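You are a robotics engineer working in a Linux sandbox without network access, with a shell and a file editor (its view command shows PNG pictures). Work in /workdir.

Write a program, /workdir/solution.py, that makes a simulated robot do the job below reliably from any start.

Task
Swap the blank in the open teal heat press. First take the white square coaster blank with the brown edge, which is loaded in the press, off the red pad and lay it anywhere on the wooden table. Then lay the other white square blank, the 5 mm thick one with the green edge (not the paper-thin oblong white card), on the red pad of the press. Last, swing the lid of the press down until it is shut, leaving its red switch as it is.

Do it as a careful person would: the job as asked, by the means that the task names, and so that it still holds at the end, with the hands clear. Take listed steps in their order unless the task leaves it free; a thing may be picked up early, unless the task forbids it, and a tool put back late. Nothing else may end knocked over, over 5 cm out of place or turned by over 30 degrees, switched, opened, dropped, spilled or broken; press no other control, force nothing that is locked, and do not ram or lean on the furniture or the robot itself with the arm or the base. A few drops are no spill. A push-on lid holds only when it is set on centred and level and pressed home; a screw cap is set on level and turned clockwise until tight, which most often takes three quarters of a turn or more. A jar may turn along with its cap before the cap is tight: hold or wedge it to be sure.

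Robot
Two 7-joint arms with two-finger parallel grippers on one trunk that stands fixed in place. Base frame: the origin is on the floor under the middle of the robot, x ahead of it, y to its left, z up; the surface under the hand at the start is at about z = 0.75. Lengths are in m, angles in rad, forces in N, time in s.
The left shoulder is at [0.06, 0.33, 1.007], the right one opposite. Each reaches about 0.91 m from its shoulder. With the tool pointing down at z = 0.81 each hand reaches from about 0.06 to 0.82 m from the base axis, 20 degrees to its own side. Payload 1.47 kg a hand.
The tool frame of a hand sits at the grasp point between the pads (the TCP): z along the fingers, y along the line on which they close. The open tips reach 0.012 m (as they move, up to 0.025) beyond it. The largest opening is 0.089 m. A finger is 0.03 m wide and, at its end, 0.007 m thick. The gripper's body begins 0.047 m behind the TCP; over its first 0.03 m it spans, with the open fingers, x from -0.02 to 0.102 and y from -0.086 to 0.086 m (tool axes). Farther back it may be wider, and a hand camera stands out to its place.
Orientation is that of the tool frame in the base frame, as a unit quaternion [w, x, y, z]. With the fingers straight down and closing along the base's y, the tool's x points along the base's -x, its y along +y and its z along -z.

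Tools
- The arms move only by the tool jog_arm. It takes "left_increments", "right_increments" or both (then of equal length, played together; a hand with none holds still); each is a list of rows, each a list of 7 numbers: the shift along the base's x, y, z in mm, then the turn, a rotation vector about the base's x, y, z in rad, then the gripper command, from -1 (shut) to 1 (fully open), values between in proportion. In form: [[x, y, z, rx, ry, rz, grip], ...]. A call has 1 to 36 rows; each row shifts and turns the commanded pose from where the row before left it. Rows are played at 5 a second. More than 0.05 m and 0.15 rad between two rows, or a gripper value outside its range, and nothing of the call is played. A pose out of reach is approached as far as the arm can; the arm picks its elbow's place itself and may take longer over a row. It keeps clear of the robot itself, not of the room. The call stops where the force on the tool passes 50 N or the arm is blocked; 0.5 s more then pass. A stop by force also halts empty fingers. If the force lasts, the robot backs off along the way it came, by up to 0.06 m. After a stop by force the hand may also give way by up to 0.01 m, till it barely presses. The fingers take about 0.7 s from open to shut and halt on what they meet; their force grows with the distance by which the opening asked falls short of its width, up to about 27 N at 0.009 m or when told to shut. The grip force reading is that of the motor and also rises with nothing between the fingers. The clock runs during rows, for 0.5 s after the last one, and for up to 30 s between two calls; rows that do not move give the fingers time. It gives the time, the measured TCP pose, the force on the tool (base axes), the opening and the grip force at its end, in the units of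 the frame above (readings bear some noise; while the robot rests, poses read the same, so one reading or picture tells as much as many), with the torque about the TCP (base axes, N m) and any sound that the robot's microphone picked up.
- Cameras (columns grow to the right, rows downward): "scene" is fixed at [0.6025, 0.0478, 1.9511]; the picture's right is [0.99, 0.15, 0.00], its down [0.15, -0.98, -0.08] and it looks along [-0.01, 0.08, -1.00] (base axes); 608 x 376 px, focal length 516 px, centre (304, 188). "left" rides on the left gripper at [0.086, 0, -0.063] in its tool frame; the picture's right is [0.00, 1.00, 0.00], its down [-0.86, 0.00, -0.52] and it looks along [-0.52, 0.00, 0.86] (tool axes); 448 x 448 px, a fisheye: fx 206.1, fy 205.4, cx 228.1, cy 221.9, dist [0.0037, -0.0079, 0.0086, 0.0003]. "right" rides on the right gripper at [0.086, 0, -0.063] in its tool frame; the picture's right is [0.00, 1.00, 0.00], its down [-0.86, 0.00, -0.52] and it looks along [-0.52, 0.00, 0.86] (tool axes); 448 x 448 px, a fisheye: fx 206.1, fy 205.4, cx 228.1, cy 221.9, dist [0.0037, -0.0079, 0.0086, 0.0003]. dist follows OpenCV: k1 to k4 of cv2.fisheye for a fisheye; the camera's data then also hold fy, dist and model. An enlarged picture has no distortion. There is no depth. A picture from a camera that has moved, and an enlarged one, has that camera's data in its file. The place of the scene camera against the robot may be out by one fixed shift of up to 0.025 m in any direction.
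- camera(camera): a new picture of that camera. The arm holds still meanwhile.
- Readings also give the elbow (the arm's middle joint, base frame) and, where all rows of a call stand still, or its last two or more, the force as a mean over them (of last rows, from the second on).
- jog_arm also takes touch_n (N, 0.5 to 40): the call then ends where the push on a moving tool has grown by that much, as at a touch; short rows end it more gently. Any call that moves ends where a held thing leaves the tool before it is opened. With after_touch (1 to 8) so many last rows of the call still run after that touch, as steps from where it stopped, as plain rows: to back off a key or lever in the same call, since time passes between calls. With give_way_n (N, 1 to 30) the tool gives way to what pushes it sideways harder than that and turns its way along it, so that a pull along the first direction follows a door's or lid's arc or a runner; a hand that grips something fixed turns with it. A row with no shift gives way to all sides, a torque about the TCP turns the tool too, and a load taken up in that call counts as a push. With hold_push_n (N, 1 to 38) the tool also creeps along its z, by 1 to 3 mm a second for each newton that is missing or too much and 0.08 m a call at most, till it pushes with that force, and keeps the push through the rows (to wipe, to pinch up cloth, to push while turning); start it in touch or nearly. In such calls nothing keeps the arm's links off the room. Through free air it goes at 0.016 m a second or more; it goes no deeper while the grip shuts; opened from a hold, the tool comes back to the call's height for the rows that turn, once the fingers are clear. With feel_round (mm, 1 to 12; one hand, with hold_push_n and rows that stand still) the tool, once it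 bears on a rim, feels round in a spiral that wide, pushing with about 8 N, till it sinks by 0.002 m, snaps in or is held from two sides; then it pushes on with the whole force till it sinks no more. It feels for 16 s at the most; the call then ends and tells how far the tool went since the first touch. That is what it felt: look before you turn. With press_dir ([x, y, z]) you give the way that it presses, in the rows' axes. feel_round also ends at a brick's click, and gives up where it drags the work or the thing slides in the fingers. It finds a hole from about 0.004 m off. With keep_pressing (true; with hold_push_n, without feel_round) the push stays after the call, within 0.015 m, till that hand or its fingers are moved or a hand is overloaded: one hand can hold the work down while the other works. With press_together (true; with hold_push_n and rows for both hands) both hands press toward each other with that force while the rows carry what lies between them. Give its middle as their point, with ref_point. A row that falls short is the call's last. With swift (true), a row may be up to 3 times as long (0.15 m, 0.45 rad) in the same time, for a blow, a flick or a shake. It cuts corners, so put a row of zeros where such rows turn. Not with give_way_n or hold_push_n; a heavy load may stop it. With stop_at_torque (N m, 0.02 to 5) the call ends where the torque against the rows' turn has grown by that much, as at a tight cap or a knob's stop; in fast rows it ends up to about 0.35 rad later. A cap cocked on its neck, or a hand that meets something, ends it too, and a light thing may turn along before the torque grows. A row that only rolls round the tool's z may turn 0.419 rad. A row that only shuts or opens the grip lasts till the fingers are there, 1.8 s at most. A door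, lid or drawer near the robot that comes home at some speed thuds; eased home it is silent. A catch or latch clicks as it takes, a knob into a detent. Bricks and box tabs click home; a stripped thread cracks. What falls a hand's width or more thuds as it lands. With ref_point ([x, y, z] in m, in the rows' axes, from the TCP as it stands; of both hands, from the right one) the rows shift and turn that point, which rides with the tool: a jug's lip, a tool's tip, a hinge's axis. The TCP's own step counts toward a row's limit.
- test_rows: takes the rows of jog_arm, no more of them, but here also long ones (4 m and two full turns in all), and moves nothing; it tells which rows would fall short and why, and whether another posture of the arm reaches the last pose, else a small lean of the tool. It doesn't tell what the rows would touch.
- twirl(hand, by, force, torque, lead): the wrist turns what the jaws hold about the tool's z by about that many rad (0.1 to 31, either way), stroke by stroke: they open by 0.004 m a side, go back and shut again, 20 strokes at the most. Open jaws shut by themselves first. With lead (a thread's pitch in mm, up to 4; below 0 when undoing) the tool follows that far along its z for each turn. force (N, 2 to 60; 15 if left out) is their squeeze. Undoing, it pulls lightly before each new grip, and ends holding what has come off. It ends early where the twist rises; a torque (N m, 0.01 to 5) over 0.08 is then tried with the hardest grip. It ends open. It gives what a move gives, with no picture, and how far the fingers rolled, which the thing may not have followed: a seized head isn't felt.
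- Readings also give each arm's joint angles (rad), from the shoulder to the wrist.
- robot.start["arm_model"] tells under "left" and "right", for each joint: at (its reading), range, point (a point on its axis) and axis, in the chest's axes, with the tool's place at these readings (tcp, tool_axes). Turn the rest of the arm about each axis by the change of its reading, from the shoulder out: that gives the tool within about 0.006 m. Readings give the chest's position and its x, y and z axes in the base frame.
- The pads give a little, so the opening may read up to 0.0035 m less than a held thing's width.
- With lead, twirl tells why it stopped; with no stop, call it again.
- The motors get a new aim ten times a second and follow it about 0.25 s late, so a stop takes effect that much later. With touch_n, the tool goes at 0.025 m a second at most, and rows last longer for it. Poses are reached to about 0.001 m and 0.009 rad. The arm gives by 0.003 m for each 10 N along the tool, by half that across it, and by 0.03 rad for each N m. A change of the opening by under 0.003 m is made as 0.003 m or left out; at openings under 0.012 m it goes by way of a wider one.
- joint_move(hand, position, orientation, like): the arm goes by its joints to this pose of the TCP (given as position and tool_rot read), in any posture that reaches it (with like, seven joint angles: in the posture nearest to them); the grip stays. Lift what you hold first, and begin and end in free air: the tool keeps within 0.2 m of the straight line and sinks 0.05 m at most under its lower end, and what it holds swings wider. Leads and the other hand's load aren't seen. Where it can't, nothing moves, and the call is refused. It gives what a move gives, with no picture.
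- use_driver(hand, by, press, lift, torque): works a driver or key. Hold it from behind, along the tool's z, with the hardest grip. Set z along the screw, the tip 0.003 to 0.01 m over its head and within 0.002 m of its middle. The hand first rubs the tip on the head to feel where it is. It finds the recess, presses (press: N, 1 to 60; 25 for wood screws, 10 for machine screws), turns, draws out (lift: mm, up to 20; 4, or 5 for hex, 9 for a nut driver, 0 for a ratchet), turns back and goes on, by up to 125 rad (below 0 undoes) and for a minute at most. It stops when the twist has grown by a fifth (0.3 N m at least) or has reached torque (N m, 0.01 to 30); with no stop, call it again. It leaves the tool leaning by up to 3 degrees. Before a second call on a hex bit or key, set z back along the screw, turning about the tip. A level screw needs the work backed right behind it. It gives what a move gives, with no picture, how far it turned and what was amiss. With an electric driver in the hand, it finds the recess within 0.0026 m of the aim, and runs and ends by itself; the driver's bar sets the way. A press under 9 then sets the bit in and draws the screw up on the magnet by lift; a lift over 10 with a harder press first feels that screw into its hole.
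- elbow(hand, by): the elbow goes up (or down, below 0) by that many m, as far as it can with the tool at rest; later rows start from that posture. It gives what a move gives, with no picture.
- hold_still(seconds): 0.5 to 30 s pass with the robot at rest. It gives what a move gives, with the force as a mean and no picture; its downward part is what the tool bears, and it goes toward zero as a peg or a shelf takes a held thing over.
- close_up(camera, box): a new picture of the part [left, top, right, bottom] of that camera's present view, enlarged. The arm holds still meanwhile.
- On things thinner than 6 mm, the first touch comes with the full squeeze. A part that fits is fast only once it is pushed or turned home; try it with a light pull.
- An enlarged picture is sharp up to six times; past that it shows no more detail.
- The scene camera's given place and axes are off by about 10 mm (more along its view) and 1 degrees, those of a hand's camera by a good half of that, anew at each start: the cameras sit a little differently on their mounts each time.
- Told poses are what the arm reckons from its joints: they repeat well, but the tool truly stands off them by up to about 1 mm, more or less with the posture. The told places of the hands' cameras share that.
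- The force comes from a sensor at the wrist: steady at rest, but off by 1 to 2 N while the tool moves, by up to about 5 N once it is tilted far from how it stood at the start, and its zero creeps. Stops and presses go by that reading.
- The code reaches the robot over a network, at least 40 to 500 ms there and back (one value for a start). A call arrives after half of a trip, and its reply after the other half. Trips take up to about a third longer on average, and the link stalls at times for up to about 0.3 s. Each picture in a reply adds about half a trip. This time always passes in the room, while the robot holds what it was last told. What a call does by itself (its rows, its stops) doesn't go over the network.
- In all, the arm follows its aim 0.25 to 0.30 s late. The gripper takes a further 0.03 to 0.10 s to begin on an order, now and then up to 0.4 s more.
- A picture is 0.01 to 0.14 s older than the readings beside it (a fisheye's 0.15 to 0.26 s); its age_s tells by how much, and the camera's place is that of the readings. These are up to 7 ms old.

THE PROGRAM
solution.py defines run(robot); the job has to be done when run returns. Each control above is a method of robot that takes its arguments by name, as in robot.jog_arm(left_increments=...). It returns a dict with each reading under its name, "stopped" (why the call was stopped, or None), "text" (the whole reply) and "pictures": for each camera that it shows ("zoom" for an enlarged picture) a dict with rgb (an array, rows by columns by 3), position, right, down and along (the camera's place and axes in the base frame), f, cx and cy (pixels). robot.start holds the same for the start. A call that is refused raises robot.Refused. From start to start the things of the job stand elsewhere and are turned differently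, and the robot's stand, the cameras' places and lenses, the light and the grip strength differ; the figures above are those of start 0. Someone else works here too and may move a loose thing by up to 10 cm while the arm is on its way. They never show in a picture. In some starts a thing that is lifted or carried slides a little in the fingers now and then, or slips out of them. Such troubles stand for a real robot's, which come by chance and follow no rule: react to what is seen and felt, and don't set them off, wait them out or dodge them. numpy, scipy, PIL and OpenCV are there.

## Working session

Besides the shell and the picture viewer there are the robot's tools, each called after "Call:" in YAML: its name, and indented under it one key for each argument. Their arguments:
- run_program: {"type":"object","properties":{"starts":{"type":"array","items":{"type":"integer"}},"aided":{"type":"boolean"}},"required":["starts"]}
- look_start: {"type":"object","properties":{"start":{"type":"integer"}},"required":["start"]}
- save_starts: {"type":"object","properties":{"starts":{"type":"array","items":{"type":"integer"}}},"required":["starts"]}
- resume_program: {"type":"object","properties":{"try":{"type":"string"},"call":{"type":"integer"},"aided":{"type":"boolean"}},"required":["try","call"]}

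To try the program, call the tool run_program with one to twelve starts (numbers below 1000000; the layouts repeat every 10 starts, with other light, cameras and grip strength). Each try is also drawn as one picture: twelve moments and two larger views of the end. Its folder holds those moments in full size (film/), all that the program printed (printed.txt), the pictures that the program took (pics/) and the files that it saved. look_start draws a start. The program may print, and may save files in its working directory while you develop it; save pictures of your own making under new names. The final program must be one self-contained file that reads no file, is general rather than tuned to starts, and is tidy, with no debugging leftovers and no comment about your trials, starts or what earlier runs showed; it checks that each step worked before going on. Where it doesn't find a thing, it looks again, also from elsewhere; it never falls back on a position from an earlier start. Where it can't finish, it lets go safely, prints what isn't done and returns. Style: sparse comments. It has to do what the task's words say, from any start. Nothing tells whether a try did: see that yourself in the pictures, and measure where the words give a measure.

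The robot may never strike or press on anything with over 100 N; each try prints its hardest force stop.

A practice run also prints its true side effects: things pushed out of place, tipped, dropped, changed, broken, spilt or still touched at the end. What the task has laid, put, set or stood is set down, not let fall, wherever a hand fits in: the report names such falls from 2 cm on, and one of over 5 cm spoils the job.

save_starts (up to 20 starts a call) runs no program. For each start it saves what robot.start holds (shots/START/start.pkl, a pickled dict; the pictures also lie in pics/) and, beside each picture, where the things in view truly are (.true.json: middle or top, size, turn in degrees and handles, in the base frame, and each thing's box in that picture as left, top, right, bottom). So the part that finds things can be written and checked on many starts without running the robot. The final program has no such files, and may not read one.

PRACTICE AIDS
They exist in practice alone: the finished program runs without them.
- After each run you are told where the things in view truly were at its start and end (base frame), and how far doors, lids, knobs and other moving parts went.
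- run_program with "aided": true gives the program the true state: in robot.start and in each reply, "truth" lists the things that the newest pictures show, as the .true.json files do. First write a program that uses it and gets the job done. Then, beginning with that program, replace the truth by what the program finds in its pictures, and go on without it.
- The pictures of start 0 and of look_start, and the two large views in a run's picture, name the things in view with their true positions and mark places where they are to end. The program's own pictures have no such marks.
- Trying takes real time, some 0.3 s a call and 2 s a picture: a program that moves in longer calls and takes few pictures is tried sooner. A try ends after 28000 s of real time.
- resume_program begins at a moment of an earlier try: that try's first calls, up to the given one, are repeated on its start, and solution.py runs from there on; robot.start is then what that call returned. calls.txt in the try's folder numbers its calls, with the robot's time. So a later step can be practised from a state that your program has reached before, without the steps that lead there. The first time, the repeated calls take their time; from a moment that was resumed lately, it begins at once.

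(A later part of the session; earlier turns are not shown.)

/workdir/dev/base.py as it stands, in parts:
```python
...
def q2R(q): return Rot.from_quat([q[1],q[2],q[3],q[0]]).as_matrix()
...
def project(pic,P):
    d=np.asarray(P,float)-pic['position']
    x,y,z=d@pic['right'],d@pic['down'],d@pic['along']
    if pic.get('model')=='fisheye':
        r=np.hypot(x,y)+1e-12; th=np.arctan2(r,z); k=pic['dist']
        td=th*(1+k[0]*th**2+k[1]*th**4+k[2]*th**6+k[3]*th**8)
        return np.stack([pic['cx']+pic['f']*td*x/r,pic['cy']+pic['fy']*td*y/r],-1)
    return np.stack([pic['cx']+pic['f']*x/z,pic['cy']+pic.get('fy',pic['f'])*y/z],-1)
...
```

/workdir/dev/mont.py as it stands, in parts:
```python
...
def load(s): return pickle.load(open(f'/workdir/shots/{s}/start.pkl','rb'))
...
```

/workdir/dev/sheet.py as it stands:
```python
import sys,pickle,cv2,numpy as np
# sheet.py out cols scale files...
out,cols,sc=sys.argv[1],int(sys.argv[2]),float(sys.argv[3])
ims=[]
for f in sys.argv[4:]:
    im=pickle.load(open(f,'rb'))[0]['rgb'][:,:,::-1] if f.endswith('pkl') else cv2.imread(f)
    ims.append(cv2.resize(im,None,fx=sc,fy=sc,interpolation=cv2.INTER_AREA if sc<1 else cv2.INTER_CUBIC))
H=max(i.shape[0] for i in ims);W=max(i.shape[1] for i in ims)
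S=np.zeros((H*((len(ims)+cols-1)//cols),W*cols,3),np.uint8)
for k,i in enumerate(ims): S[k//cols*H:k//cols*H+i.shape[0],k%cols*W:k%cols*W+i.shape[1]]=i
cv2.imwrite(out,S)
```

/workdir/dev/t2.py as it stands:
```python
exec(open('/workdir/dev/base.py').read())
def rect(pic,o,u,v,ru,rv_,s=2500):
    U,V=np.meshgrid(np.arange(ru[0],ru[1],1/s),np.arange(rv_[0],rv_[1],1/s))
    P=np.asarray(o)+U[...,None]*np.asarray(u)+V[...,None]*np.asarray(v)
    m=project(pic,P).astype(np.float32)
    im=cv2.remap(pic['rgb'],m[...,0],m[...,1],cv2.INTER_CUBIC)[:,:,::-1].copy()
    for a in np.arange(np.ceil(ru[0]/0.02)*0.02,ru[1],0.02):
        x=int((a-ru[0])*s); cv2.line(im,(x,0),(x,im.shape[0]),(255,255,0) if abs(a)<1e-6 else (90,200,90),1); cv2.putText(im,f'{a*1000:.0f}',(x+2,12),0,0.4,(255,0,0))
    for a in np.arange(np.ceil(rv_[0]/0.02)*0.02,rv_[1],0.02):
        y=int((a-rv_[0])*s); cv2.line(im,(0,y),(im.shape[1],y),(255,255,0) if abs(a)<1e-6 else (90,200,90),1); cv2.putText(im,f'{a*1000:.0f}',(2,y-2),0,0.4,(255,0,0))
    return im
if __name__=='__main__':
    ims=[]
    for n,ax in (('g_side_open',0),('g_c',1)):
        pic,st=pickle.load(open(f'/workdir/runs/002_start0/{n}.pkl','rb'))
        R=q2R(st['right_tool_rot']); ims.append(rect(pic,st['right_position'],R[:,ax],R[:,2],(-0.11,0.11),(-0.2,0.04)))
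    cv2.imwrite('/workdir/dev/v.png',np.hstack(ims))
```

View /workdir/dev/v.png

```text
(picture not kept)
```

```bash
cd /workdir; ls . dev runs; cat > dev/t4.py <<'E'
exec(open('/workdir/dev/t2.py').read().split("if __name__")[0])
pad=np.array([0.742,0.125,0.8045]); ims=[]
for n in ('v1left','v1right','z1left'):
    pic,st=pickle.load(open(f'/workdir/runs/006_start2/{n}.pkl','rb'))
    ims.append(rect(pic,pad,[0,-1,0],[-1,0,0],(-0.11,0.11),(-0.1,0.14),2200))
    h='left' if 'left' in n else 'right'
    R=q2R(st[h+'_tool_rot']); p=np.array(st[h+'_position'])
    print(n,R.T@(pic['position']-p),R.T@pic['along'],R.T@pic['right'],pic['f'],pic['cx'],pic['cy'],project(pic,p+R@[0.015,0,0.0245]))
cv2.imwrite('/workdir/dev/v.png',np.hstack(ims))
E
python3 dev/t4.py
```

```text
.:
dev
pics
runs
shots
solution.py
start0

dev:
base.py
e1.py
e2.py
e3.py
e4.py
kin.py
m0.png
m1.png
mont.py
sheet.py
t1.py
t2.py
t3.py
v.png

runs:
002_start0
003_start2
004_start2
005_start2
006_start2
v1left [ 0.0847  0.0001 -0.0644] [-0.5186  0.0005  0.8551] [-0.0001  1.     -0.0007] 206.1 228.1 221.9 [227.9024 246.509 ]
v1right [ 0.086   0.0002 -0.0638] [-0.5169  0.001   0.8559] [-0.0005  1.     -0.0015] 206.1 228.1 221.9 [227.4835 249.4902]
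z1left [ 0.0847 -0.     -0.0645] [-0.5184  0.001   0.8552] [-0.0001  1.     -0.0012] 527.6 308.5 151.5 [308.1253 214.8855]
```

View /workdir/dev/v.png

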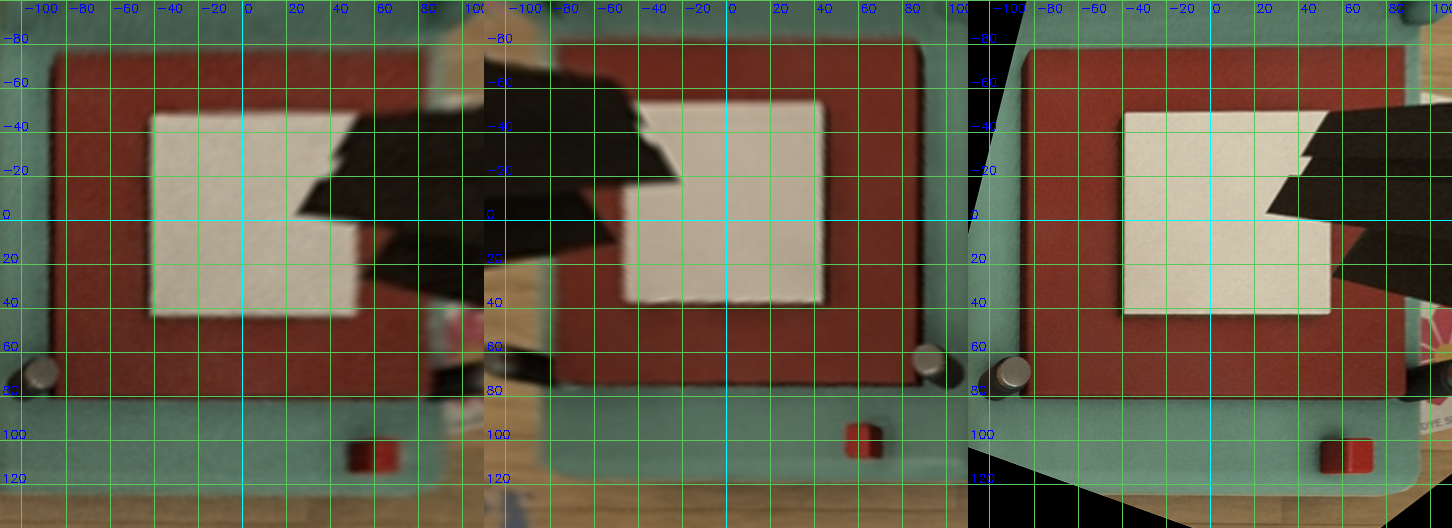

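```bash
cd /workdir; cat > dev/m1.py <<'E'
import pickle
import cv2
import numpy as np
from scipy.spatial.transform import Rotation
np.set_printoptions(precision=4, suppress=True, linewidth=150)

HANDS = ("left", "right")
SIDE = {"left": 1, "right": -1}
UP = np.array([0.0, 0.0, 1.0])
SHOULDER = {h: np.array([0.06, 0.33 * s, 1.007]) for h, s in SIDE.items()}
POSTURE = {"left": [0.15, 0.1, 0.0, 2.0, 0.0, 0.8, 1.7], "right": [0.3, 0.1, 0.0, 2.0, 0.0, 0.8, 1.9]}
WRIST_REACH = 0.638
TIP = 0.0235
TOE = np.radians(4)
TABLE_Z = 0.75
HALF = 0.045

def heading(yaw): return np.array([np.cos(yaw), np.sin(yaw), 0.0])
def across(yaw): return heading(yaw + np.pi / 2)
def wrap(a, period): return (a + period / 2) % period - period / 2

def tool_axes(hand, yaw, pitch):
    x = SIDE[hand] * across(yaw)
    z = np.cos(pitch) * heading(yaw) - np.sin(pitch) * UP
    return np.column_stack([x, np.cross(z, x), z])

def beside(hand, point, yaw, pitch, gap):
    s = SIDE[hand]
    axes = tool_axes(hand, yaw - s * TOE, pitch)
    corner = axes @ [-0.015, 0.0065 * s, TIP]
    return point + s * across(yaw) * (HALF + gap) - corner, axes

def in_reach(hand, pose):
    p, axes = pose
    d = SHOULDER[hand] - (p - 0.247 * axes[:, 2])
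    along = d @ axes[:, 2]
    return np.hypot(along, np.sqrt(d @ d - along ** 2) - 0.076) < WRIST_REACH

class Rig:
    def __init__(self, robot):
        self.robot = robot
        self.state = robot.start
        self.grip = {h: 1.0 for h in HANDS}
        self.aim = {h: self.pose(h) for h in HANDS}
        self.truth = {}
        self.n = 0
        self.note(robot.start)
    def note(self, r):
        for t in r.get('truth') or []: self.truth[t['name']] = t
    def pose(self, hand):
        w, x, y, z = self.state[hand + "_tool_rot"]
        return np.array(self.state[hand + "_position"]), Rotation.from_quat([x, y, z, w]).as_matrix()
    def force(self, hand): return np.array(self.state[hand + "_force"])
    def rows(self, path, step):
        rows = {h: [] for h in path[0]}
        at = dict(self.aim)
        for goal in path:
            legs = {h: np.r_[1000 * (p - at[h][0]), Rotation.from_matrix(a @ at[h][1].T).as_rotvec()] for h, (p, a) in goal.items()}
            size = max(max(np.linalg.norm(v[:3]) / 1000, np.linalg.norm(v[3:]) * 0.33) for v in legs.values())
            n = max(1, int(np.ceil(size / step - 1e-6)))
            for h, v in legs.items():
                rows[h] += [[*(v / n).tolist(), self.grip[h]]] * n
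            at.update(goal)
        return rows
    def trouble(self, path):
        t = self.robot.test_rows(**{h + "_increments": r for h, r in self.rows(path, 9).items()})
        return None if "every row is in reach" in t["text"] else t["text"]
    def move(self, *path, step=0.04, **options):
        rows = self.rows(path, step)
        for i in range(0, len(next(iter(rows.values()))), 36):
            self.state = self.robot.jog_arm(**{h + "_increments": r[i:i + 36] for h, r in rows.items()}, **options)
            if self.state["stopped"] or "out of reach" in self.state["text"]:
                self.log(path[-1])
                self.aim.update({h: self.pose(h) for h in rows})
                return False
        self.aim.update(path[-1])
        self.log(path[-1])
        return True
    def log(self, goal):
        r = self.state
        print(f"t={r['t']:.1f}", *[f"| {h[0]} {self.pose(h)[0]} e{np.linalg.norm(self.pose(h)[0]-goal[h][0])*1000:.1f} F{self.force(h)} q{np.round(r[h+'_joint angles'],1)}" for h in goal], (r['stopped'] or '')[:60], *[l for l in r['text'].split('\n') if 'reach' in l or 'sound' in l or 'heard' in l])
    def swing(self, hand, pose):
        x, y, z, w = Rotation.from_matrix(pose[1]).as_quat().tolist()
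        self.state = self.robot.joint_move(hand=hand, position=pose[0].tolist(), orientation=[w, x, y, z], like=POSTURE[hand])
        self.aim[hand] = self.pose(hand)
        self.log({hand: pose})
    def look(self, tag, cams=HANDS):
        for c in cams:
            r = self.robot.camera(camera=c); self.note(r)
            pickle.dump((r['pictures'][c], {k: v for k, v in self.state.items() if k != 'pictures'}, dict(self.truth)), open(f'p{self.n:02d}_{tag}_{c}.pkl', 'wb'))
        self.n += 1

def pair(point, yaw, pitch, gap, lift=None):
    return {h: beside(h, point + UP * (lift[h] if lift else 0), yaw, pitch[h], gap) for h in HANDS}

def steepest(spots, top=70):
    return {h: next((e for e in np.radians(np.arange(top, 41, -1)) if all(in_reach(h, beside(h, p, y, e, 0)) for p, y in spots)), np.radians(42)) for h in HANDS}

def carry(rig, name, src, yaw0, dst, yaw1, pitch, top):
    print('== carry', src, np.degrees(yaw0), dst, np.degrees(yaw1), {h: np.degrees(e) for h, e in pitch.items()})
    high = pair(src + 0.16 * UP, yaw0, pitch, 0.015)
    rig.move(high)
    rig.look('hover')
    gap = 0.009
    rig.move(pair(src + 0.04 * UP, yaw0, pitch, gap), pair(src + 0.012 * UP, yaw0, pitch, gap), step=0.03)
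    lift = {}
    for h in HANDS:
        low = beside(h, src - 0.008 * UP, yaw0, pitch[h], gap)
        rig.move({h: low}, step=0.003, touch_n=3)
        lift[h] = rig.pose(h)[0][2] - low[0][2] - 0.008 + 0.0008
    print('lift', lift)
    rig.move(pair(src, yaw0, pitch, gap, lift))
    rig.look('low')
    zero = {h: rig.force(h) for h in HANDS}
    squeeze = lambda yaw: np.mean([SIDE[h] * (rig.force(h) - zero[h]) @ across(yaw) for h in HANDS])
    gap = -0.002
    for _ in range(4):
        rig.move(pair(src, yaw0, pitch, gap, lift), step=0.003)
        f = squeeze(yaw0); print('squeeze', gap, f)
        if f > 9: break
        gap = max(gap - min(0.003, (11 - f) / 3200), -0.007)
    a = np.r_[src[:2], top]; b = np.r_[dst[:2], top]
    rig.move(pair(a, yaw0, pitch, gap, lift), step=0.01); print('squeeze', squeeze(yaw0))
    rig.look('held'); print(rig.truth[name])
    n = int(max(np.linalg.norm(b - a) / 0.019, abs(yaw1 - yaw0) / 0.055)) + 1
    rig.move(*[pair(a + (b - a) * u, yaw0 + (yaw1 - yaw0) * u, pitch, gap, lift) for u in np.arange(1, n + 1) / n], step=0.04)
    print('squeeze', squeeze(yaw1))
    rig.look('held'); print(rig.truth[name])
    rig.move(pair(dst + 0.008 * UP, yaw1, pitch, gap, lift), step=0.015)
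    rig.move(pair(dst - 0.006 * UP, yaw1, pitch, gap, lift), step=0.003, touch_n=3)
    lift = {h: rig.pose(h)[0][2] - beside(h, dst, yaw1, pitch[h], 0)[0][2] + 0.0005 for h in HANDS}
    print('down', lift)
    rig.move(pair(dst, yaw1, pitch, 0.008, lift), step=0.005)
    rig.move(pair(dst + 0.03 * UP, yaw1, pitch, 0.008), pair(dst + 0.16 * UP, yaw1, pitch, 0.015))
    rig.look('hover'); print(rig.truth[name])

def run(robot):
    rig = Rig(robot)
    T = rig.truth
    B, G = 'brown edged coaster blank', 'green edged coaster blank'
    pad = np.array(T['heat press pad']['top']); pad[2] = 0.7995
    pyaw = wrap(np.radians(T['heat press pad']['yaw']), np.pi)
    rig.grip = {h: -1.0 for h in HANDS}
    rig.move({h: (np.array([0.42, 0.26 * SIDE[h], 1.15]), rig.aim[h][1]) for h in HANDS})
    survey = pair(np.array([0.52, 0.05, 1.05]), 0, {h: np.radians(75) for h in HANDS}, 0.10)
    for h in HANDS: rig.swing(h, survey[h])
    rig.look('survey')
    pitch = steepest([(pad, pyaw), (pad + 0.04 * UP, pyaw)])
    g = np.r_[T[G]['centre'][:2], TABLE_Z]
    spot = np.array([0.52, 0.3 if g[1] < 0.07 else -0.15, TABLE_Z])
    carry(rig, B, pad, pyaw, spot, np.arctan2(spot[1], spot[0]) * 0.5, pitch, pad[2] + 0.03)
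    rig.move(survey); rig.look('survey')
    g = np.r_[T[G]['centre'][:2], TABLE_Z]; gyaw = wrap(np.radians(T[G]['yaw']), np.pi / 2)
    for e in (pitch, {h: np.radians(70) for h in HANDS}, {h: np.radians(85) for h in HANDS}):
        for y in (gyaw, gyaw - np.sign(gyaw) * np.pi / 2):
            print(np.degrees(y), np.degrees(e['right']), rig.trouble([pair(g + 0.16 * UP, y, e, 0.015), pair(g, y, e, 0.009), pair(g, y, e, -0.004)]))
    if g[0] < 0.47:
        stage = pad - 0.25 * heading(pyaw); stage[2] = TABLE_Z; stage[1] = 0.06
        carry(rig, G, g, gyaw, stage, pyaw, {'left': np.radians(85), 'right': np.radians(70)}, TABLE_Z + 0.02)
        g = np.r_[T[G]['centre'][:2], TABLE_Z]; gyaw = wrap(np.radians(T[G]['yaw']), np.pi / 2)
    carry(rig, G, g, gyaw, pad, pyaw, pitch, pad[2] + 0.03)
    rig.move(survey); rig.look('survey')
    print('== lid')
    h = 'left' if pad[1] > 0 else 'right'; o = 'right' if h == 'left' else 'left'
    rig.move({o: (np.array([0.42, 0.3 * SIDE[o], 1.15]), survey[o][1])})
    hinge = pad + 0.1145 * heading(pyaw) + 0.0245 * UP
    def at_bar(angle, e, back):
        a = np.radians(angle + 1.4); axes = tool_axes(h, pyaw, e)
        return hinge + 0.251 * (np.sin(a) * UP - np.cos(a) * heading(pyaw)) - back * axes[:, 2], axes
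    e = next(e for e in np.radians(np.arange(42, 10, -1)) if in_reach(h, at_bar(80, e, 0)))
    print('pitch', np.degrees(e))
    rig.grip[h] = 0.1
    rig.move({h: at_bar(80, e, 0.12)}); rig.look('bar', [h])
    rig.move({h: at_bar(80, e, 0.05)}); rig.look('bar', [h])
    rig.move({h: at_bar(80, e, 0.004)}, step=0.005, touch_n=5); rig.look('bar', [h])
    rig.grip[h] = -0.6
    rig.move(*[{h: rig.aim[h]}] * 4); print('opening', rig.state[h + '_opening'], rig.state[h + '_grasp_force'])
    rig.grip[h] = 2 * (rig.state[h + '_opening'] + 0.006) / 0.0888 - 1
    rig.move(*[{h: rig.aim[h]}] * 3)
    for a0 in (80, 70, 60, 45, 30, 15):
        a1 = {80: 70, 70: 60, 15: 6}.get(a0, a0 - 15)
        rig.move(*[{h: at_bar(a, e, 0.004)} for a in np.linspace(a0, a1, 5)[1:]])
        rig.look('lid', [h]); print(a1, T['heat press lid']['now'], rig.state[h + '_opening'])
    for a in (4, 2, 1, 0, -1, -2):
        rig.move({h: at_bar(a, e, 0.004)}, step=0.003)
        rig.look('lid', [h]); print(a, T['heat press lid']['now'], rig.state[h + '_opening'])
        if rig.force(h)[2] > 30: break
    rig.grip[h] = -0.1
    rig.move({h: at_bar(1, e, 0.004)}, {h: at_bar(1, e, 0.004)})
    rig.move({h: at_bar(1, e, 0.08)}, step=0.01)
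    rig.grip[h] = -1
    rig.move(survey); rig.look('survey'); print(T['heat press lid']['now'])
E
cp dev/m1.py solution.py
```

```text
(no output)
```

Call:
run_program:
  starts: [8]
  aided: true

```text
start 8: the program ran to its end; ended at 112 s after 105 calls; force stops 0; side effects: none; picture: runs/007_start8/film.png
truly, at the start (base frame, m): brown edged coaster blank middle [0.787, 0.175, 0.802], turned -174.0 degrees; craft table top [0.676, 0.469, 0.75], turned -174.0 degrees; green edged coaster blank middle [0.491, -0.059, 0.752], turned 18.0 degrees; heat press pad top [0.787, 0.175, 0.799], turned -174.0 degrees; heat press lid middle [0.888, 0.186, 0.93], turned to 79.9 degrees (shut -1.0, open 80.0)
truly, at the end (base frame, m): brown edged coaster blank middle [0.517, 0.313, 0.752], turned -166.0 degrees; craft table top [0.676, 0.469, 0.75], turned -174.0 degrees; green edged coaster blank middle [0.44, -0.061, 0.752], turned 19.0 degrees; heat press pad top [0.787, 0.175, 0.799], turned -174.0 degrees; heat press lid middle [0.795, 0.175, 0.827], turned to -1.2 degrees (shut -1.0, open 80.0); heat press switch middle [0.687, 0.103, 0.798], slid to 0.0 (shut 0.0, open 0.016); heat press platen middle [0.787, 0.175, 0.806], turned to -0.1 degrees (shut -2.0, open 2.0); sponge middle [0.687, -0.32, 0.766]; heat press middle [0.792, 0.175, 0.795], turned -174.0 degrees; brush water glass middle [0.814, -0.114, 0.8], turned -174.0 degrees; flower transfer sheet middle [0.762, -0.004, 0.75], turned -70.0 degrees; glue stick middle [0.61, 0.537, 0.798], turned -174.0 degrees
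truly, parts that move: heat press lid turns from -1 (shut) to 80 (open) degrees: 79.9 at the start, -1.2 to 80 on the way, -1.2 at the end; heat press switch slides from 0 (shut) to 16 (open) mm: 0 at the start, 0 to 0 on the way, 0 at the end; heat press platen turns from -2 (shut) to 2 (open) degrees: -0 at the start, -0.1 to -0 on the way, -0.1 at the end; hole punch lever turns from 0 (shut) to 16 (open) degrees: -0 at the start, -0 to -0 on the way, -0 at the end
0715] e0.8 F[ 0.8 -0.5 -1.1] q[ 0.4 -0.3 -0.1  2.1 -0.1  1.1  1.8] | r [ 0.5092 -0.1113  1.0716] e0.9 F[0. 0. 0.] q[ 2.4  0.3 -2.   1.9  0.2  1.1  1.8] 
== lid
t=76.8 | r [ 0.4214 -0.2998  1.1498] e1.4 F[-0.1 -0.3  0.1] q[ 2.5  0.7 -2.7  2.1  0.4  1.4  1.2] 
pitch 42.0
t=79.2 | l [0.7758 0.1732 1.1531] e1.2 F[ 2.6 -1.8 -2.1] q[ 0.4  0.4 -0.2  1.4 -0.4  0.6  2.2] 
t=80.4 | l [0.8273 0.1788 1.1063] e1.0 F[ 2.8 -2.4 -2.2] q[ 0.3  0.6 -0.2  1.2 -0.3  0.6  2.1] 
t=83.2 | l [0.8609 0.1829 1.0761] e1.3 F[ 2.4 -1.9 -1.9] q[ 0.3  0.7 -0.2  1.1 -0.3  0.6  2.1] 
t=84.9 | l [0.8608 0.1829 1.0741] e0.8 F[ 0.8 -1.9 -5.8] q[ 0.3  0.7 -0.2  1.1 -0.3  0.6  2.1] 
opening 0.0183 1.9
t=86.7 | l [0.8608 0.1829 1.074 ] e0.9 F[ 2.5 -1.8 -2.2] q[ 0.3  0.7 -0.2  1.1 -0.3  0.6  2.1] 
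t=88.1 | l [0.8184 0.1789 1.0647] e0.6 F[ 2.2 -2.  -1.7] q[ 0.4  0.6 -0.2  1.4 -0.4  0.4  2.2] 
70 71.1 0.0244
t=90.5 | l [0.7788 0.1741 1.0472] e0.4 F[ 0.1 -2.2 -4.9] q[ 0.5  0.4 -0.3  1.6 -0.4  0.4  2.3] 
60 59.3 0.0252
t=92.0 | l [0.7263 0.1687 1.0096] e1.3 F[ 2.3 -2.1 -3.8] q[ 0.6  0.3 -0.4  1.9 -0.7  0.2  2.5] 
45 44.5 0.0248
t=93.5 | l [0.6854 0.1642 0.9593] e1.9 F[ 1.9 -2.8 -4.1] q[ 0.8  0.3 -0.6  2.  -1.   0.1  2.9] 
30 29.4 0.0248
t=95.0 | l [0.6585 0.1614 0.8983] e0.8 F[ 0.2 -2.1 -4.3] q[ 1.2  0.5 -1.   2.1 -1.  -0.1  3.1] 
15 14.0 0.0248
t=96.5 | l [0.6507 0.1609 0.8591] e0.4 F[ 1.  -2.6 -7.8] q[ 1.2  0.7 -1.1  2.2 -0.8 -0.3  3.1] 
6 4.8 0.0252
t=97.8 | l [0.6498 0.1608 0.8494] e1.0 F[  0.   -2.1 -10.3] q[ 1.2  0.7 -1.1  2.2 -0.7 -0.3  2.9] 
4 2.4 0.0256
t=99.2 | l [0.6496 0.1607 0.8423] e1.2 F[-0.3 -2.3 -8.5] q[ 1.2  0.8 -1.1  2.2 -0.6 -0.3  2.9] 
2 0.8 0.0256
t=100.3 | l [0.6496 0.1608 0.8375] e1.2 F[ 0.8 -2.5 -8.8] q[ 1.2  0.8 -1.   2.2 -0.5 -0.3  2.8] 
1 -0.3 0.0256
t=101.4 | l [0.6493 0.1609 0.8355] e2.9 F[-0.9 -1.7 -5. ] q[ 1.2  0.8 -1.   2.2 -0.5 -0.3  2.8]  heard: click
0 -0.7 0.0252
t=103.3 | l [0.6478 0.1613 0.8284] e1.0 F[ 2.3 -1.5 -2.1] q[ 1.2  0.8 -1.   2.2 -0.3 -0.3  2.7] 
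-1 -1.2 0.0244
t=104.4 | l [0.6483 0.1611 0.825 ] e1.2 F[ 3.  -2.1 -0.5] q[ 1.2  0.8 -1.   2.2 -0.3 -0.3  2.7] 
-2 -1.2 0.0248
t=106.4 | l [0.6487 0.1605 0.838 ] e0.8 F[ 2.5 -1.8 -2.1] q[ 1.2  0.7 -1.   2.2 -0.3 -0.3  2.6] 
t=108.6 | l [0.5932 0.1557 0.8892] e1.9 F[ 2.4 -1.9 -1.7] q[ 1.6  0.6 -1.3  2.4 -0.3 -0.2  2.6] 
t=111.3 | l [0.5094 0.2108 1.0724] e1.5 F[ 0.9 -0.6 -0.8] q[ 2.6  0.3 -2.4  2.1  0.2  1.1  1.6] | r [ 0.5098 -0.1104  1.0705] e1.3 F[-0.1  0.   0.2] q[ 2.3  0.4 -2.   1.9  0.3  1.1  1.7] 
-1.2
```

```bash
cd /workdir/runs/007_start8; grep -n "== lid" printed.txt; head -n 62 printed.txt | sed 's/  */ /g' | cut -c1-330 | sed "s/'size.*'yaw/'yaw/"
```

```text
66:== lid
t=2.0 | l [0.4207 0.2602 1.1497] e0.8 F[ 0.3 -0.4 -0.1] q[ 1.4 -0.6 -0.8 1.8 -0.4 1.7 -2.5] | r [ 0.42 -0.2599 1.1494] e0.6 F[-0.1 0.1 0.1] q[ 0.6 -0.4 -0.3 1.8 -0.1 1.6 -2.9] 
t=7.6 | l [0.5088 0.211 1.0706] e0.5 F[ 0.7 -1. -0.7] q[ 0.2 -0.3 0. 2.1 -0.1 1.1 1.8] 
t=13.9 | r [ 0.5085 -0.1105 1.0708] e0.4 F[ 0. -0.3 0.1] q[ 0.2 -0.1 0.3 2. -0.1 1.1 2. ] 
== carry [0.787 0.175 0.7995] 6.000000000000009 [0.52 0.3 0.75] 14.990819684424666 {'left': np.float64(70.0), 'right': np.float64(51.0)}
t=16.5 | l [0.7661 0.2488 0.9814] e2.1 F[ 0.8 -1. -0.7] q[ 0.2 0.6 -0. 1.3 -0. 0.9 1.8] | r [0.7773 0.0965 0.9756] e2.2 F[ 0. -0.3 0.7] q[ 0.6 1.1 0.1 0.7 -0.5 0.8 2.2] 
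t=18.7 | l [0.7663 0.2428 0.8319] e0.8 F[ 0.7 -0.7 -1.4] q[ 0.2 0.7 -0. 1.5 -0.1 0.6 1.8] | r [0.7762 0.1031 0.8256] e0.5 F[ 0.3 -0.1 -0.4] q[ 0.6 1.2 0. 0.8 -0.5 0.6 2.3] 
t=20.2 | l [0.7664 0.2425 0.8245] e13.2 F[ 1. -0.8 -0.7] q[ 0.2 0.8 -0. 1.5 -0.1 0.6 1.8] stopped in row 5 (left hand): the force on the tool changed 
t=21.6 | r [0.7762 0.1034 0.8218] e16.1 F[ 0.7 -0.3 0.5] q[ 0.6 1.2 0. 0.8 -0.5 0.5 2.3] stopped in row 4 (right hand): the force on the tool changed
lift {'left': np.float64(0.0059403543431480865), 'right': np.float64(0.008927652447585073)}
t=22.4 | l [0.7664 0.2427 0.8255] e0.6 F[ 0.9 -0.8 -1.4] q[ 0.2 0.8 -0. 1.5 -0.1 0.6 1.8] | r [0.7753 0.1029 0.8227] e0.5 F[ 0.4 -0.3 -0.1] q[ 0.6 1.2 0. 0.8 -0.5 0.5 2.3] 
t=24.0 | l [0.7677 0.2338 0.8252] e1.5 F[ 0.9 1. -0.5] q[ 0.2 0.8 -0. 1.5 -0.1 0.6 1.8] | r [0.7747 0.1128 0.8222] e1.3 F[ 0.9 -2.2 -0.1] q[ 0.6 1.2 0. 0.7 -0.5 0.6 2.3] 
squeeze -0.002 1.865997622248219
t=24.8 | l [0.7683 0.2341 0.8253] e4.7 F[ 0.5 4.1 -0.6] q[ 0.2 0.8 -0. 1.5 -0.1 0.6 1.8] | r [0.7756 0.1133 0.8223] e3.8 F[ 0.8 -5.5 0.5] q[ 0.6 1.3 0. 0.7 -0.5 0.6 2.3] 
squeeze -0.004854375743047432 5.064146956916842
t=25.9 | l [0.7687 0.2345 0.8253] e6.9 F[ 0.3 5.7 -0.6] q[ 0.2 0.8 -0. 1.4 -0.1 0.6 1.8] | r [0.7754 0.1141 0.8224] e4.8 F[ 1. -6.9 0.7] q[ 0.6 1.3 0. 0.7 -0.5 0.6 2.3] 
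squeeze -0.006709329819010919 6.5768354926227826
t=26.7 | l [0.7687 0.2345 0.8253] e7.2 F[ 0.2 5.9 -0.5] q[ 0.2 0.8 -0. 1.4 -0.1 0.6 1.8] | r [0.7754 0.1141 0.8224] e5.1 F[ 0.8 -6.9 0.6] q[ 0.6 1.3 0. 0.7 -0.5 0.6 2.3] 
squeeze -0.007 6.671061258996227
t=28.2 | l [0.7684 0.2346 0.8539] e7.4 F[ 0.5 6.4 -1.1] q[ 0.2 0.7 -0. 1.4 -0.1 0.6 1.8] | r [0.7757 0.1141 0.8511] e5.4 F[ 1. -7. -0.5] q[ 0.6 1.2 0. 0.7 -0.5 0.6 2.3] 
squeeze 6.964191404443326
{'name': 'brown edged coaster blank', 'centre': [0.787, 0.176, 0.831], 'yaw': -174.0, 'tilt': 0, 'foot_top_z': [0.828, 0.834]}
t=32.3 | l [0.4918 0.3526 0.8542] e4.3 F[-1.2 7.1 -0.8] q[ 0.1 -0.1 -0.2 2.6 -0.3 0.3 1.9] | r [0.5208 0.2359 0.8507] e8.5 F[ 2.6 -8. -0.4] q[ 1.1 0.7 -0.2 1.5 -0.7 0.4 2.8] 
squeeze 8.090673002715153
{'name': 'brown edged coaster blank', 'centre': [0.521, 0.299, 0.83], 'yaw': -162.0, 'tilt': 3, 'foot_top_z': [0.826, 0.835]}
t=34.1 | l [0.492 0.3531 0.783 ] e4.7 F[-1.8 6.4 -1.1] q[ 0.2 0.2 -0.3 2.6 -0.4 0. 2.1] | r [0.5203 0.2365 0.7795] e7.7 F[ 2.7 -7.3 -0.7] q[ 1.2 0.9 -0.3 1.5 -0.7 0.3 2.9] 
t=35.4 | l [0.4933 0.3514 0.7796] e10.2 F[ 0.1 -1.9 0.5] q[ 0.2 0.2 -0.3 2.6 -0.4 -0. 2.1] | r [0.5196 0.237 0.7727] e8.8 F[ 0.3 0.1 -0.4] q[ 1.2 0.9 -0.3 1.5 -0.7 0.3 2.9] stopped in row 4 (left hand): the force on the tool changed 
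down {'left': np.float64(0.010240354343147906), 'right': np.float64(0.009027652447585133)}
t=36.6 | l [0.4896 0.3639 0.7801] e0.7 F[ 1. -1.3 -1.1] q[ 0.1 0.2 -0.2 2.7 -0.4 -0. 2. ] | r [0.5198 0.2283 0.7734] e0.2 F[ 0.3 -0.2 -0.2] q[ 1.2 0.9 -0.4 1.6 -0.6 0.2 2.8] 
t=38.4 | l [0.4873 0.3705 0.9301] e0.7 F[ 1. -0.8 -1.2] q[ 0. -0.3 -0.1 2.6 -0.1 0.5 1.8] | r [0.5224 0.2215 0.9252] e1.3 F[ 0.6 0. -0.2] q[ 1.2 0.6 -0.4 1.6 -0.4 0.4 2.6] 
{'name': 'brown edged coaster blank', 'centre': [0.517, 0.313, 0.752], 'yaw': -166.0, 'tilt': 0, 'foot_top_z': [0.75, 0.755]}
t=41.3 | l [0.5085 0.2117 1.0707] e1.0 F[ 0.6 -0.9 -0.8] q[ 0.2 -0.3 0.1 2.1 -0. 1.1 1.8] | r [ 0.5089 -0.1112 1.0715] e0.6 F[ 0. 0.1 -0.2] q[ 0.9 -0.1 -0.4 2. -0.2 1.1 2.1] 
18.0 51.0 None
-72.0 51.0 right hand would fall short: row 2 (row 2: the arm would meet the robot's body; short by 0.109 m and 0.0 rad; another posture of the arm reaches the last pose)
18.0 70.0 None
-72.0 70.0 None
18.0 85.0 None
-72.0 85.0 None
== carry [ 0.491 -0.059 0.75 ] 18.0 [0.787 0.175 0.7995] 6.000000000000009 {'left': np.float64(70.0), 'right': np.float64(51.0)}
t=44.0 | l [0.4545 0.0095 0.9291] e1.0 F[ 1. -0.9 -1.2] q[ 0.3 0.1 0.5 2.2 -0.5 0.8 2.9] | r [ 0.4972 -0.1373 0.9238] e0.6 F[ 0.2 -0.2 -0.2] q[ 0.7 -0.2 -0.4 2.6 -0.8 -0. 2.3] 
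t=47.1 | l [0.4578 0.0046 0.7814] e1.5 F[ 0.7 -0.5 -1.2] q[ 1. 0.4 -0.2 2.2 -0.5 0.4 3.1] | r [ 0.4957 -0.1311 0.7764] e1.0 F[ 0.5 -0.3 -0.1] q[-0. 0.5 0.6 2.6 0.5 -0.7 1.1] 
t=48.3 | l [0.4568 0.004 0.7791] e17.2 F[ 0.5 -0.9 -0.9] q[ 1. 0.4 -0.2 2.2 -0.5 0.4 3.1] stopped in row 3 (left hand): the force on the tool changed 
t=49.6 | r [ 0.4954 -0.1319 0.7719] e15.7 F[ 0.2 -0.2 0.3] q[-0. 0.5 0.6 2.6 0.4 -0.7 1.1] stopped in row 4 (right hand): the force on the tool changed
lift {'left': np.float64(0.010040354343147968), 'right': np.float64(0.008527652447585117)}
t=50.5 | l [0.4565 0.0048 0.7803] e1.4 F[ 0.8 -0.9 -1.1] q[ 1. 0.4 -0.2 2.2 -0.5 0.4 3.1] | r [ 0.4955 -0.132 0.7731] e0.8 F[ 0.5 -0.2 -0.3] q[-0. 0.5 0.6 2.6 0.4 -0.7 1.1] 
t=52.0 | l [ 0.46 -0.0055 0.7795] e1.6 F[ 0.6 -1.1 -0.9] q[ 1.1 0.4 -0.4 2.2 -0.4 0.4 3. ] | r [ 0.4917 -0.1213 0.7729] e0.3 F[ 0.3 -0.2 -0.3] q[ 0. 0.5 0.6 2.6 0.5 -0.7 1.1] 
squeeze -0.002 -0.0951056516295154
t=52.9 | l [ 0.461 -0.0089 0.7796] e1.0 F[ 0.9 -1.1 -1.1] q[ 1.1 0.4 -0.4 2.2 -0.4 0.4 3. ] | r [ 0.4906 -0.1184 0.7727] e0.0 F[ 0.6 -0.1 -0.4] q[ 0. 0.5 0.6 2.6 0.5 -0.7 1.1] 
squeeze -0.005 -0.14265847744427307
t=53.7 | l [ 0.4613 -0.0109 0.7798] e1.0 F[ 0.7 -1. -1.1] q[ 1.2 0.4 -0.4 2.2 -0.4 0.4 3. ] | r [ 0.4899 -0.1165 0.7727] e0.1 F[ 0.5 0.1 -0.5] q[ 0. 0.5 0.6 2.6 0.5 -0.7 1.1] 
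squeeze -0.007 -0.17476045354028336
t=54.5 | l [ 0.4612 -0.0108 0.7796] e1.2 F[ 0.9 -0.9 -1.1] q[ 1.2 0.4 -0.4 2.2 -0.4 0.4 3. ] | r [ 0.4899 -0.1167 0.7727] e0.2 F[ 0.6 0. -0.5] q[ 0. 0.5 0.6 2.6 0.5 -0.7 1.1] 
squeeze -0.007 -0.09510565162951537
t=56.7 | l [ 0.4609 -0.0107 0.8594] e1.4 F[ 1. -1. -0.9] q[ 1.2 0.2 -0.4 2.2 -0.4 0.6 2.9] | r [ 0.4902 -0.1166 0.8518] e0.5 F[ 0. 0.2 -0.1] q[ 0. 0.1 0.6 2.7 0.6 -0.4 1.1] 
squeeze -0.34592007710501993
{'name': 'green edged coaster blank', 'centre': [0.44, -0.061, 0.752], 'yaw': 19.0, 'tilt': 0, 'foot_top_z': [0.75, 0.755]}
t=60.7 | l [0.5747 0.0786 0.8593] e244.2 F[ 1. -0.9 -1.1] q[ 0.9 0.3 -0.4 2.1 -0.2 0.5 2.4] | r [ 0.6043 -0.0235 0.8519] e221.6 F[0.4 0.1 0.1] q[ 1.1 0.5 -0.5 2.1 0.8 -0.1 1.2] left hand out of reach, approached as far as the arm can: row 8 (row 8: the arm would meet the other arm; short by 0.011 m and 0.0 rad)
squeeze -0.16485755379538905
{'name': 'green edged coaster blank', 'centre': [0.44, -0.061, 0.752], 'yaw': 19.0, 'tilt': 0, 'foot_top_z': [0.75, 0.755]}
t=64.8 | l [0.7691 0.2265 0.8368] e1.2 F[ 1.1 -1.1 -0.9] q[ 0.3 0.8 -0.2 1.4 0.1 0.6 1.7] | r [0.7738 0.1197 0.8295] e1.0 F[ 0.4 -0.2 -0.2] q[ 0.9 1.4 -0.8 0.7 0.6 0.6 1.9] 
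t=66.6 | l [0.7688 0.2265 0.8255] e2.3 F[ 0.9 -0.5 -1.2] q[ 0.3 0.8 -0.2 1.4 0.1 0.6 1.7] | r [0.7737 0.1203 0.8218] e5.8 F[ 0.3 -0.1 -0.3] q[ 0.9 1.4 -0.8 0.7 0.6 0.6 1.9] stopped in row 5 (right hand): the force on the tool changed
down {'left': np.float64(0.0066403543431480805), 'right': np.float64(0.008627652447585066)}
t=68.8 | l [0.7669 0.2419 0.8263] e0.4 F[ 1.2 -0.8 -1. ] q[ 0.3 0.8 -0.2 1.5 0.1 0.6 1.7] | r [0.7759 0.1035 0.8217] e0.9 F[ 0.2 -0.1 -0.3] q[ 0.9 1.3 -0.8 0.8 0.6 0.6 1.9] 
```

```bash
cd /workdir/runs/007_start8; python3 -c "
import pickle,glob
for f in sorted(glob.glob('p*_left.pkl'))[:11]:
    p,s,T=pickle.load(open(f,'rb')); print(f,s['t'],[(T[n]['centre'],T[n]['yaw'],T[n]['tilt']) for n in T if 'blank' in n])
"; python3 ../../dev/sheet.py /workdir/dev/v.png 4 0.9 p00_survey_left.pkl p00_survey_right.pkl p01_hover_left.pkl p01_hover_right.pkl p02_low_left.pkl p02_low_right.pkl p07_hover_left.pkl $(ls p*survey_left.pkl | tail -1)
```

```text
p00_survey_left.pkl 13.9 [([0.787, 0.175, 0.802], -174.0, 0), ([0.491, -0.059, 0.752], 18.0, 0)]
p01_hover_left.pkl 16.5 [([0.787, 0.175, 0.802], -174.0, 0), ([0.491, -0.059, 0.752], 18.0, 0)]
p02_low_left.pkl 22.4 [([0.787, 0.175, 0.802], -174.0, 0), ([0.491, -0.059, 0.752], 18.0, 0)]
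p03_held_left.pkl 28.2 [([0.787, 0.176, 0.831], -174.0, 0), ([0.491, -0.059, 0.752], 18.0, 0)]
p04_held_left.pkl 32.3 [([0.521, 0.299, 0.83], -162.0, 3), ([0.491, -0.059, 0.752], 18.0, 0), ([0.576, 0.654, 0.75], -96.0, 0)]
p05_hover_left.pkl 38.4 [([0.517, 0.313, 0.752], -166.0, 0), ([0.491, -0.059, 0.752], 18.0, 0), ([0.576, 0.654, 0.75], -96.0, 0)]
p06_survey_left.pkl 41.3 [([0.517, 0.313, 0.752], -166.0, 0), ([0.491, -0.059, 0.752], 18.0, 0), ([0.576, 0.654, 0.75], -96.0, 0)]
p07_hover_left.pkl 44.0 [([0.517, 0.313, 0.752], -166.0, 0), ([0.491, -0.059, 0.752], 18.0, 0), ([0.576, 0.654, 0.75], -96.0, 0)]
p08_low_left.pkl 50.5 [([0.517, 0.313, 0.752], -166.0, 0), ([0.44, -0.061, 0.752], 19.0, 0), ([0.576, 0.654, 0.75], -96.0, 0)]
p09_held_left.pkl 56.7 [([0.517, 0.313, 0.752], -166.0, 0), ([0.44, -0.061, 0.752], 19.0, 0), ([0.576, 0.654, 0.75], -96.0, 0)]
p10_held_left.pkl 60.7 [([0.517, 0.313, 0.752], -166.0, 0), ([0.44, -0.061, 0.752], 19.0, 0), ([0.576, 0.654, 0.75], -96.0, 0)]
```

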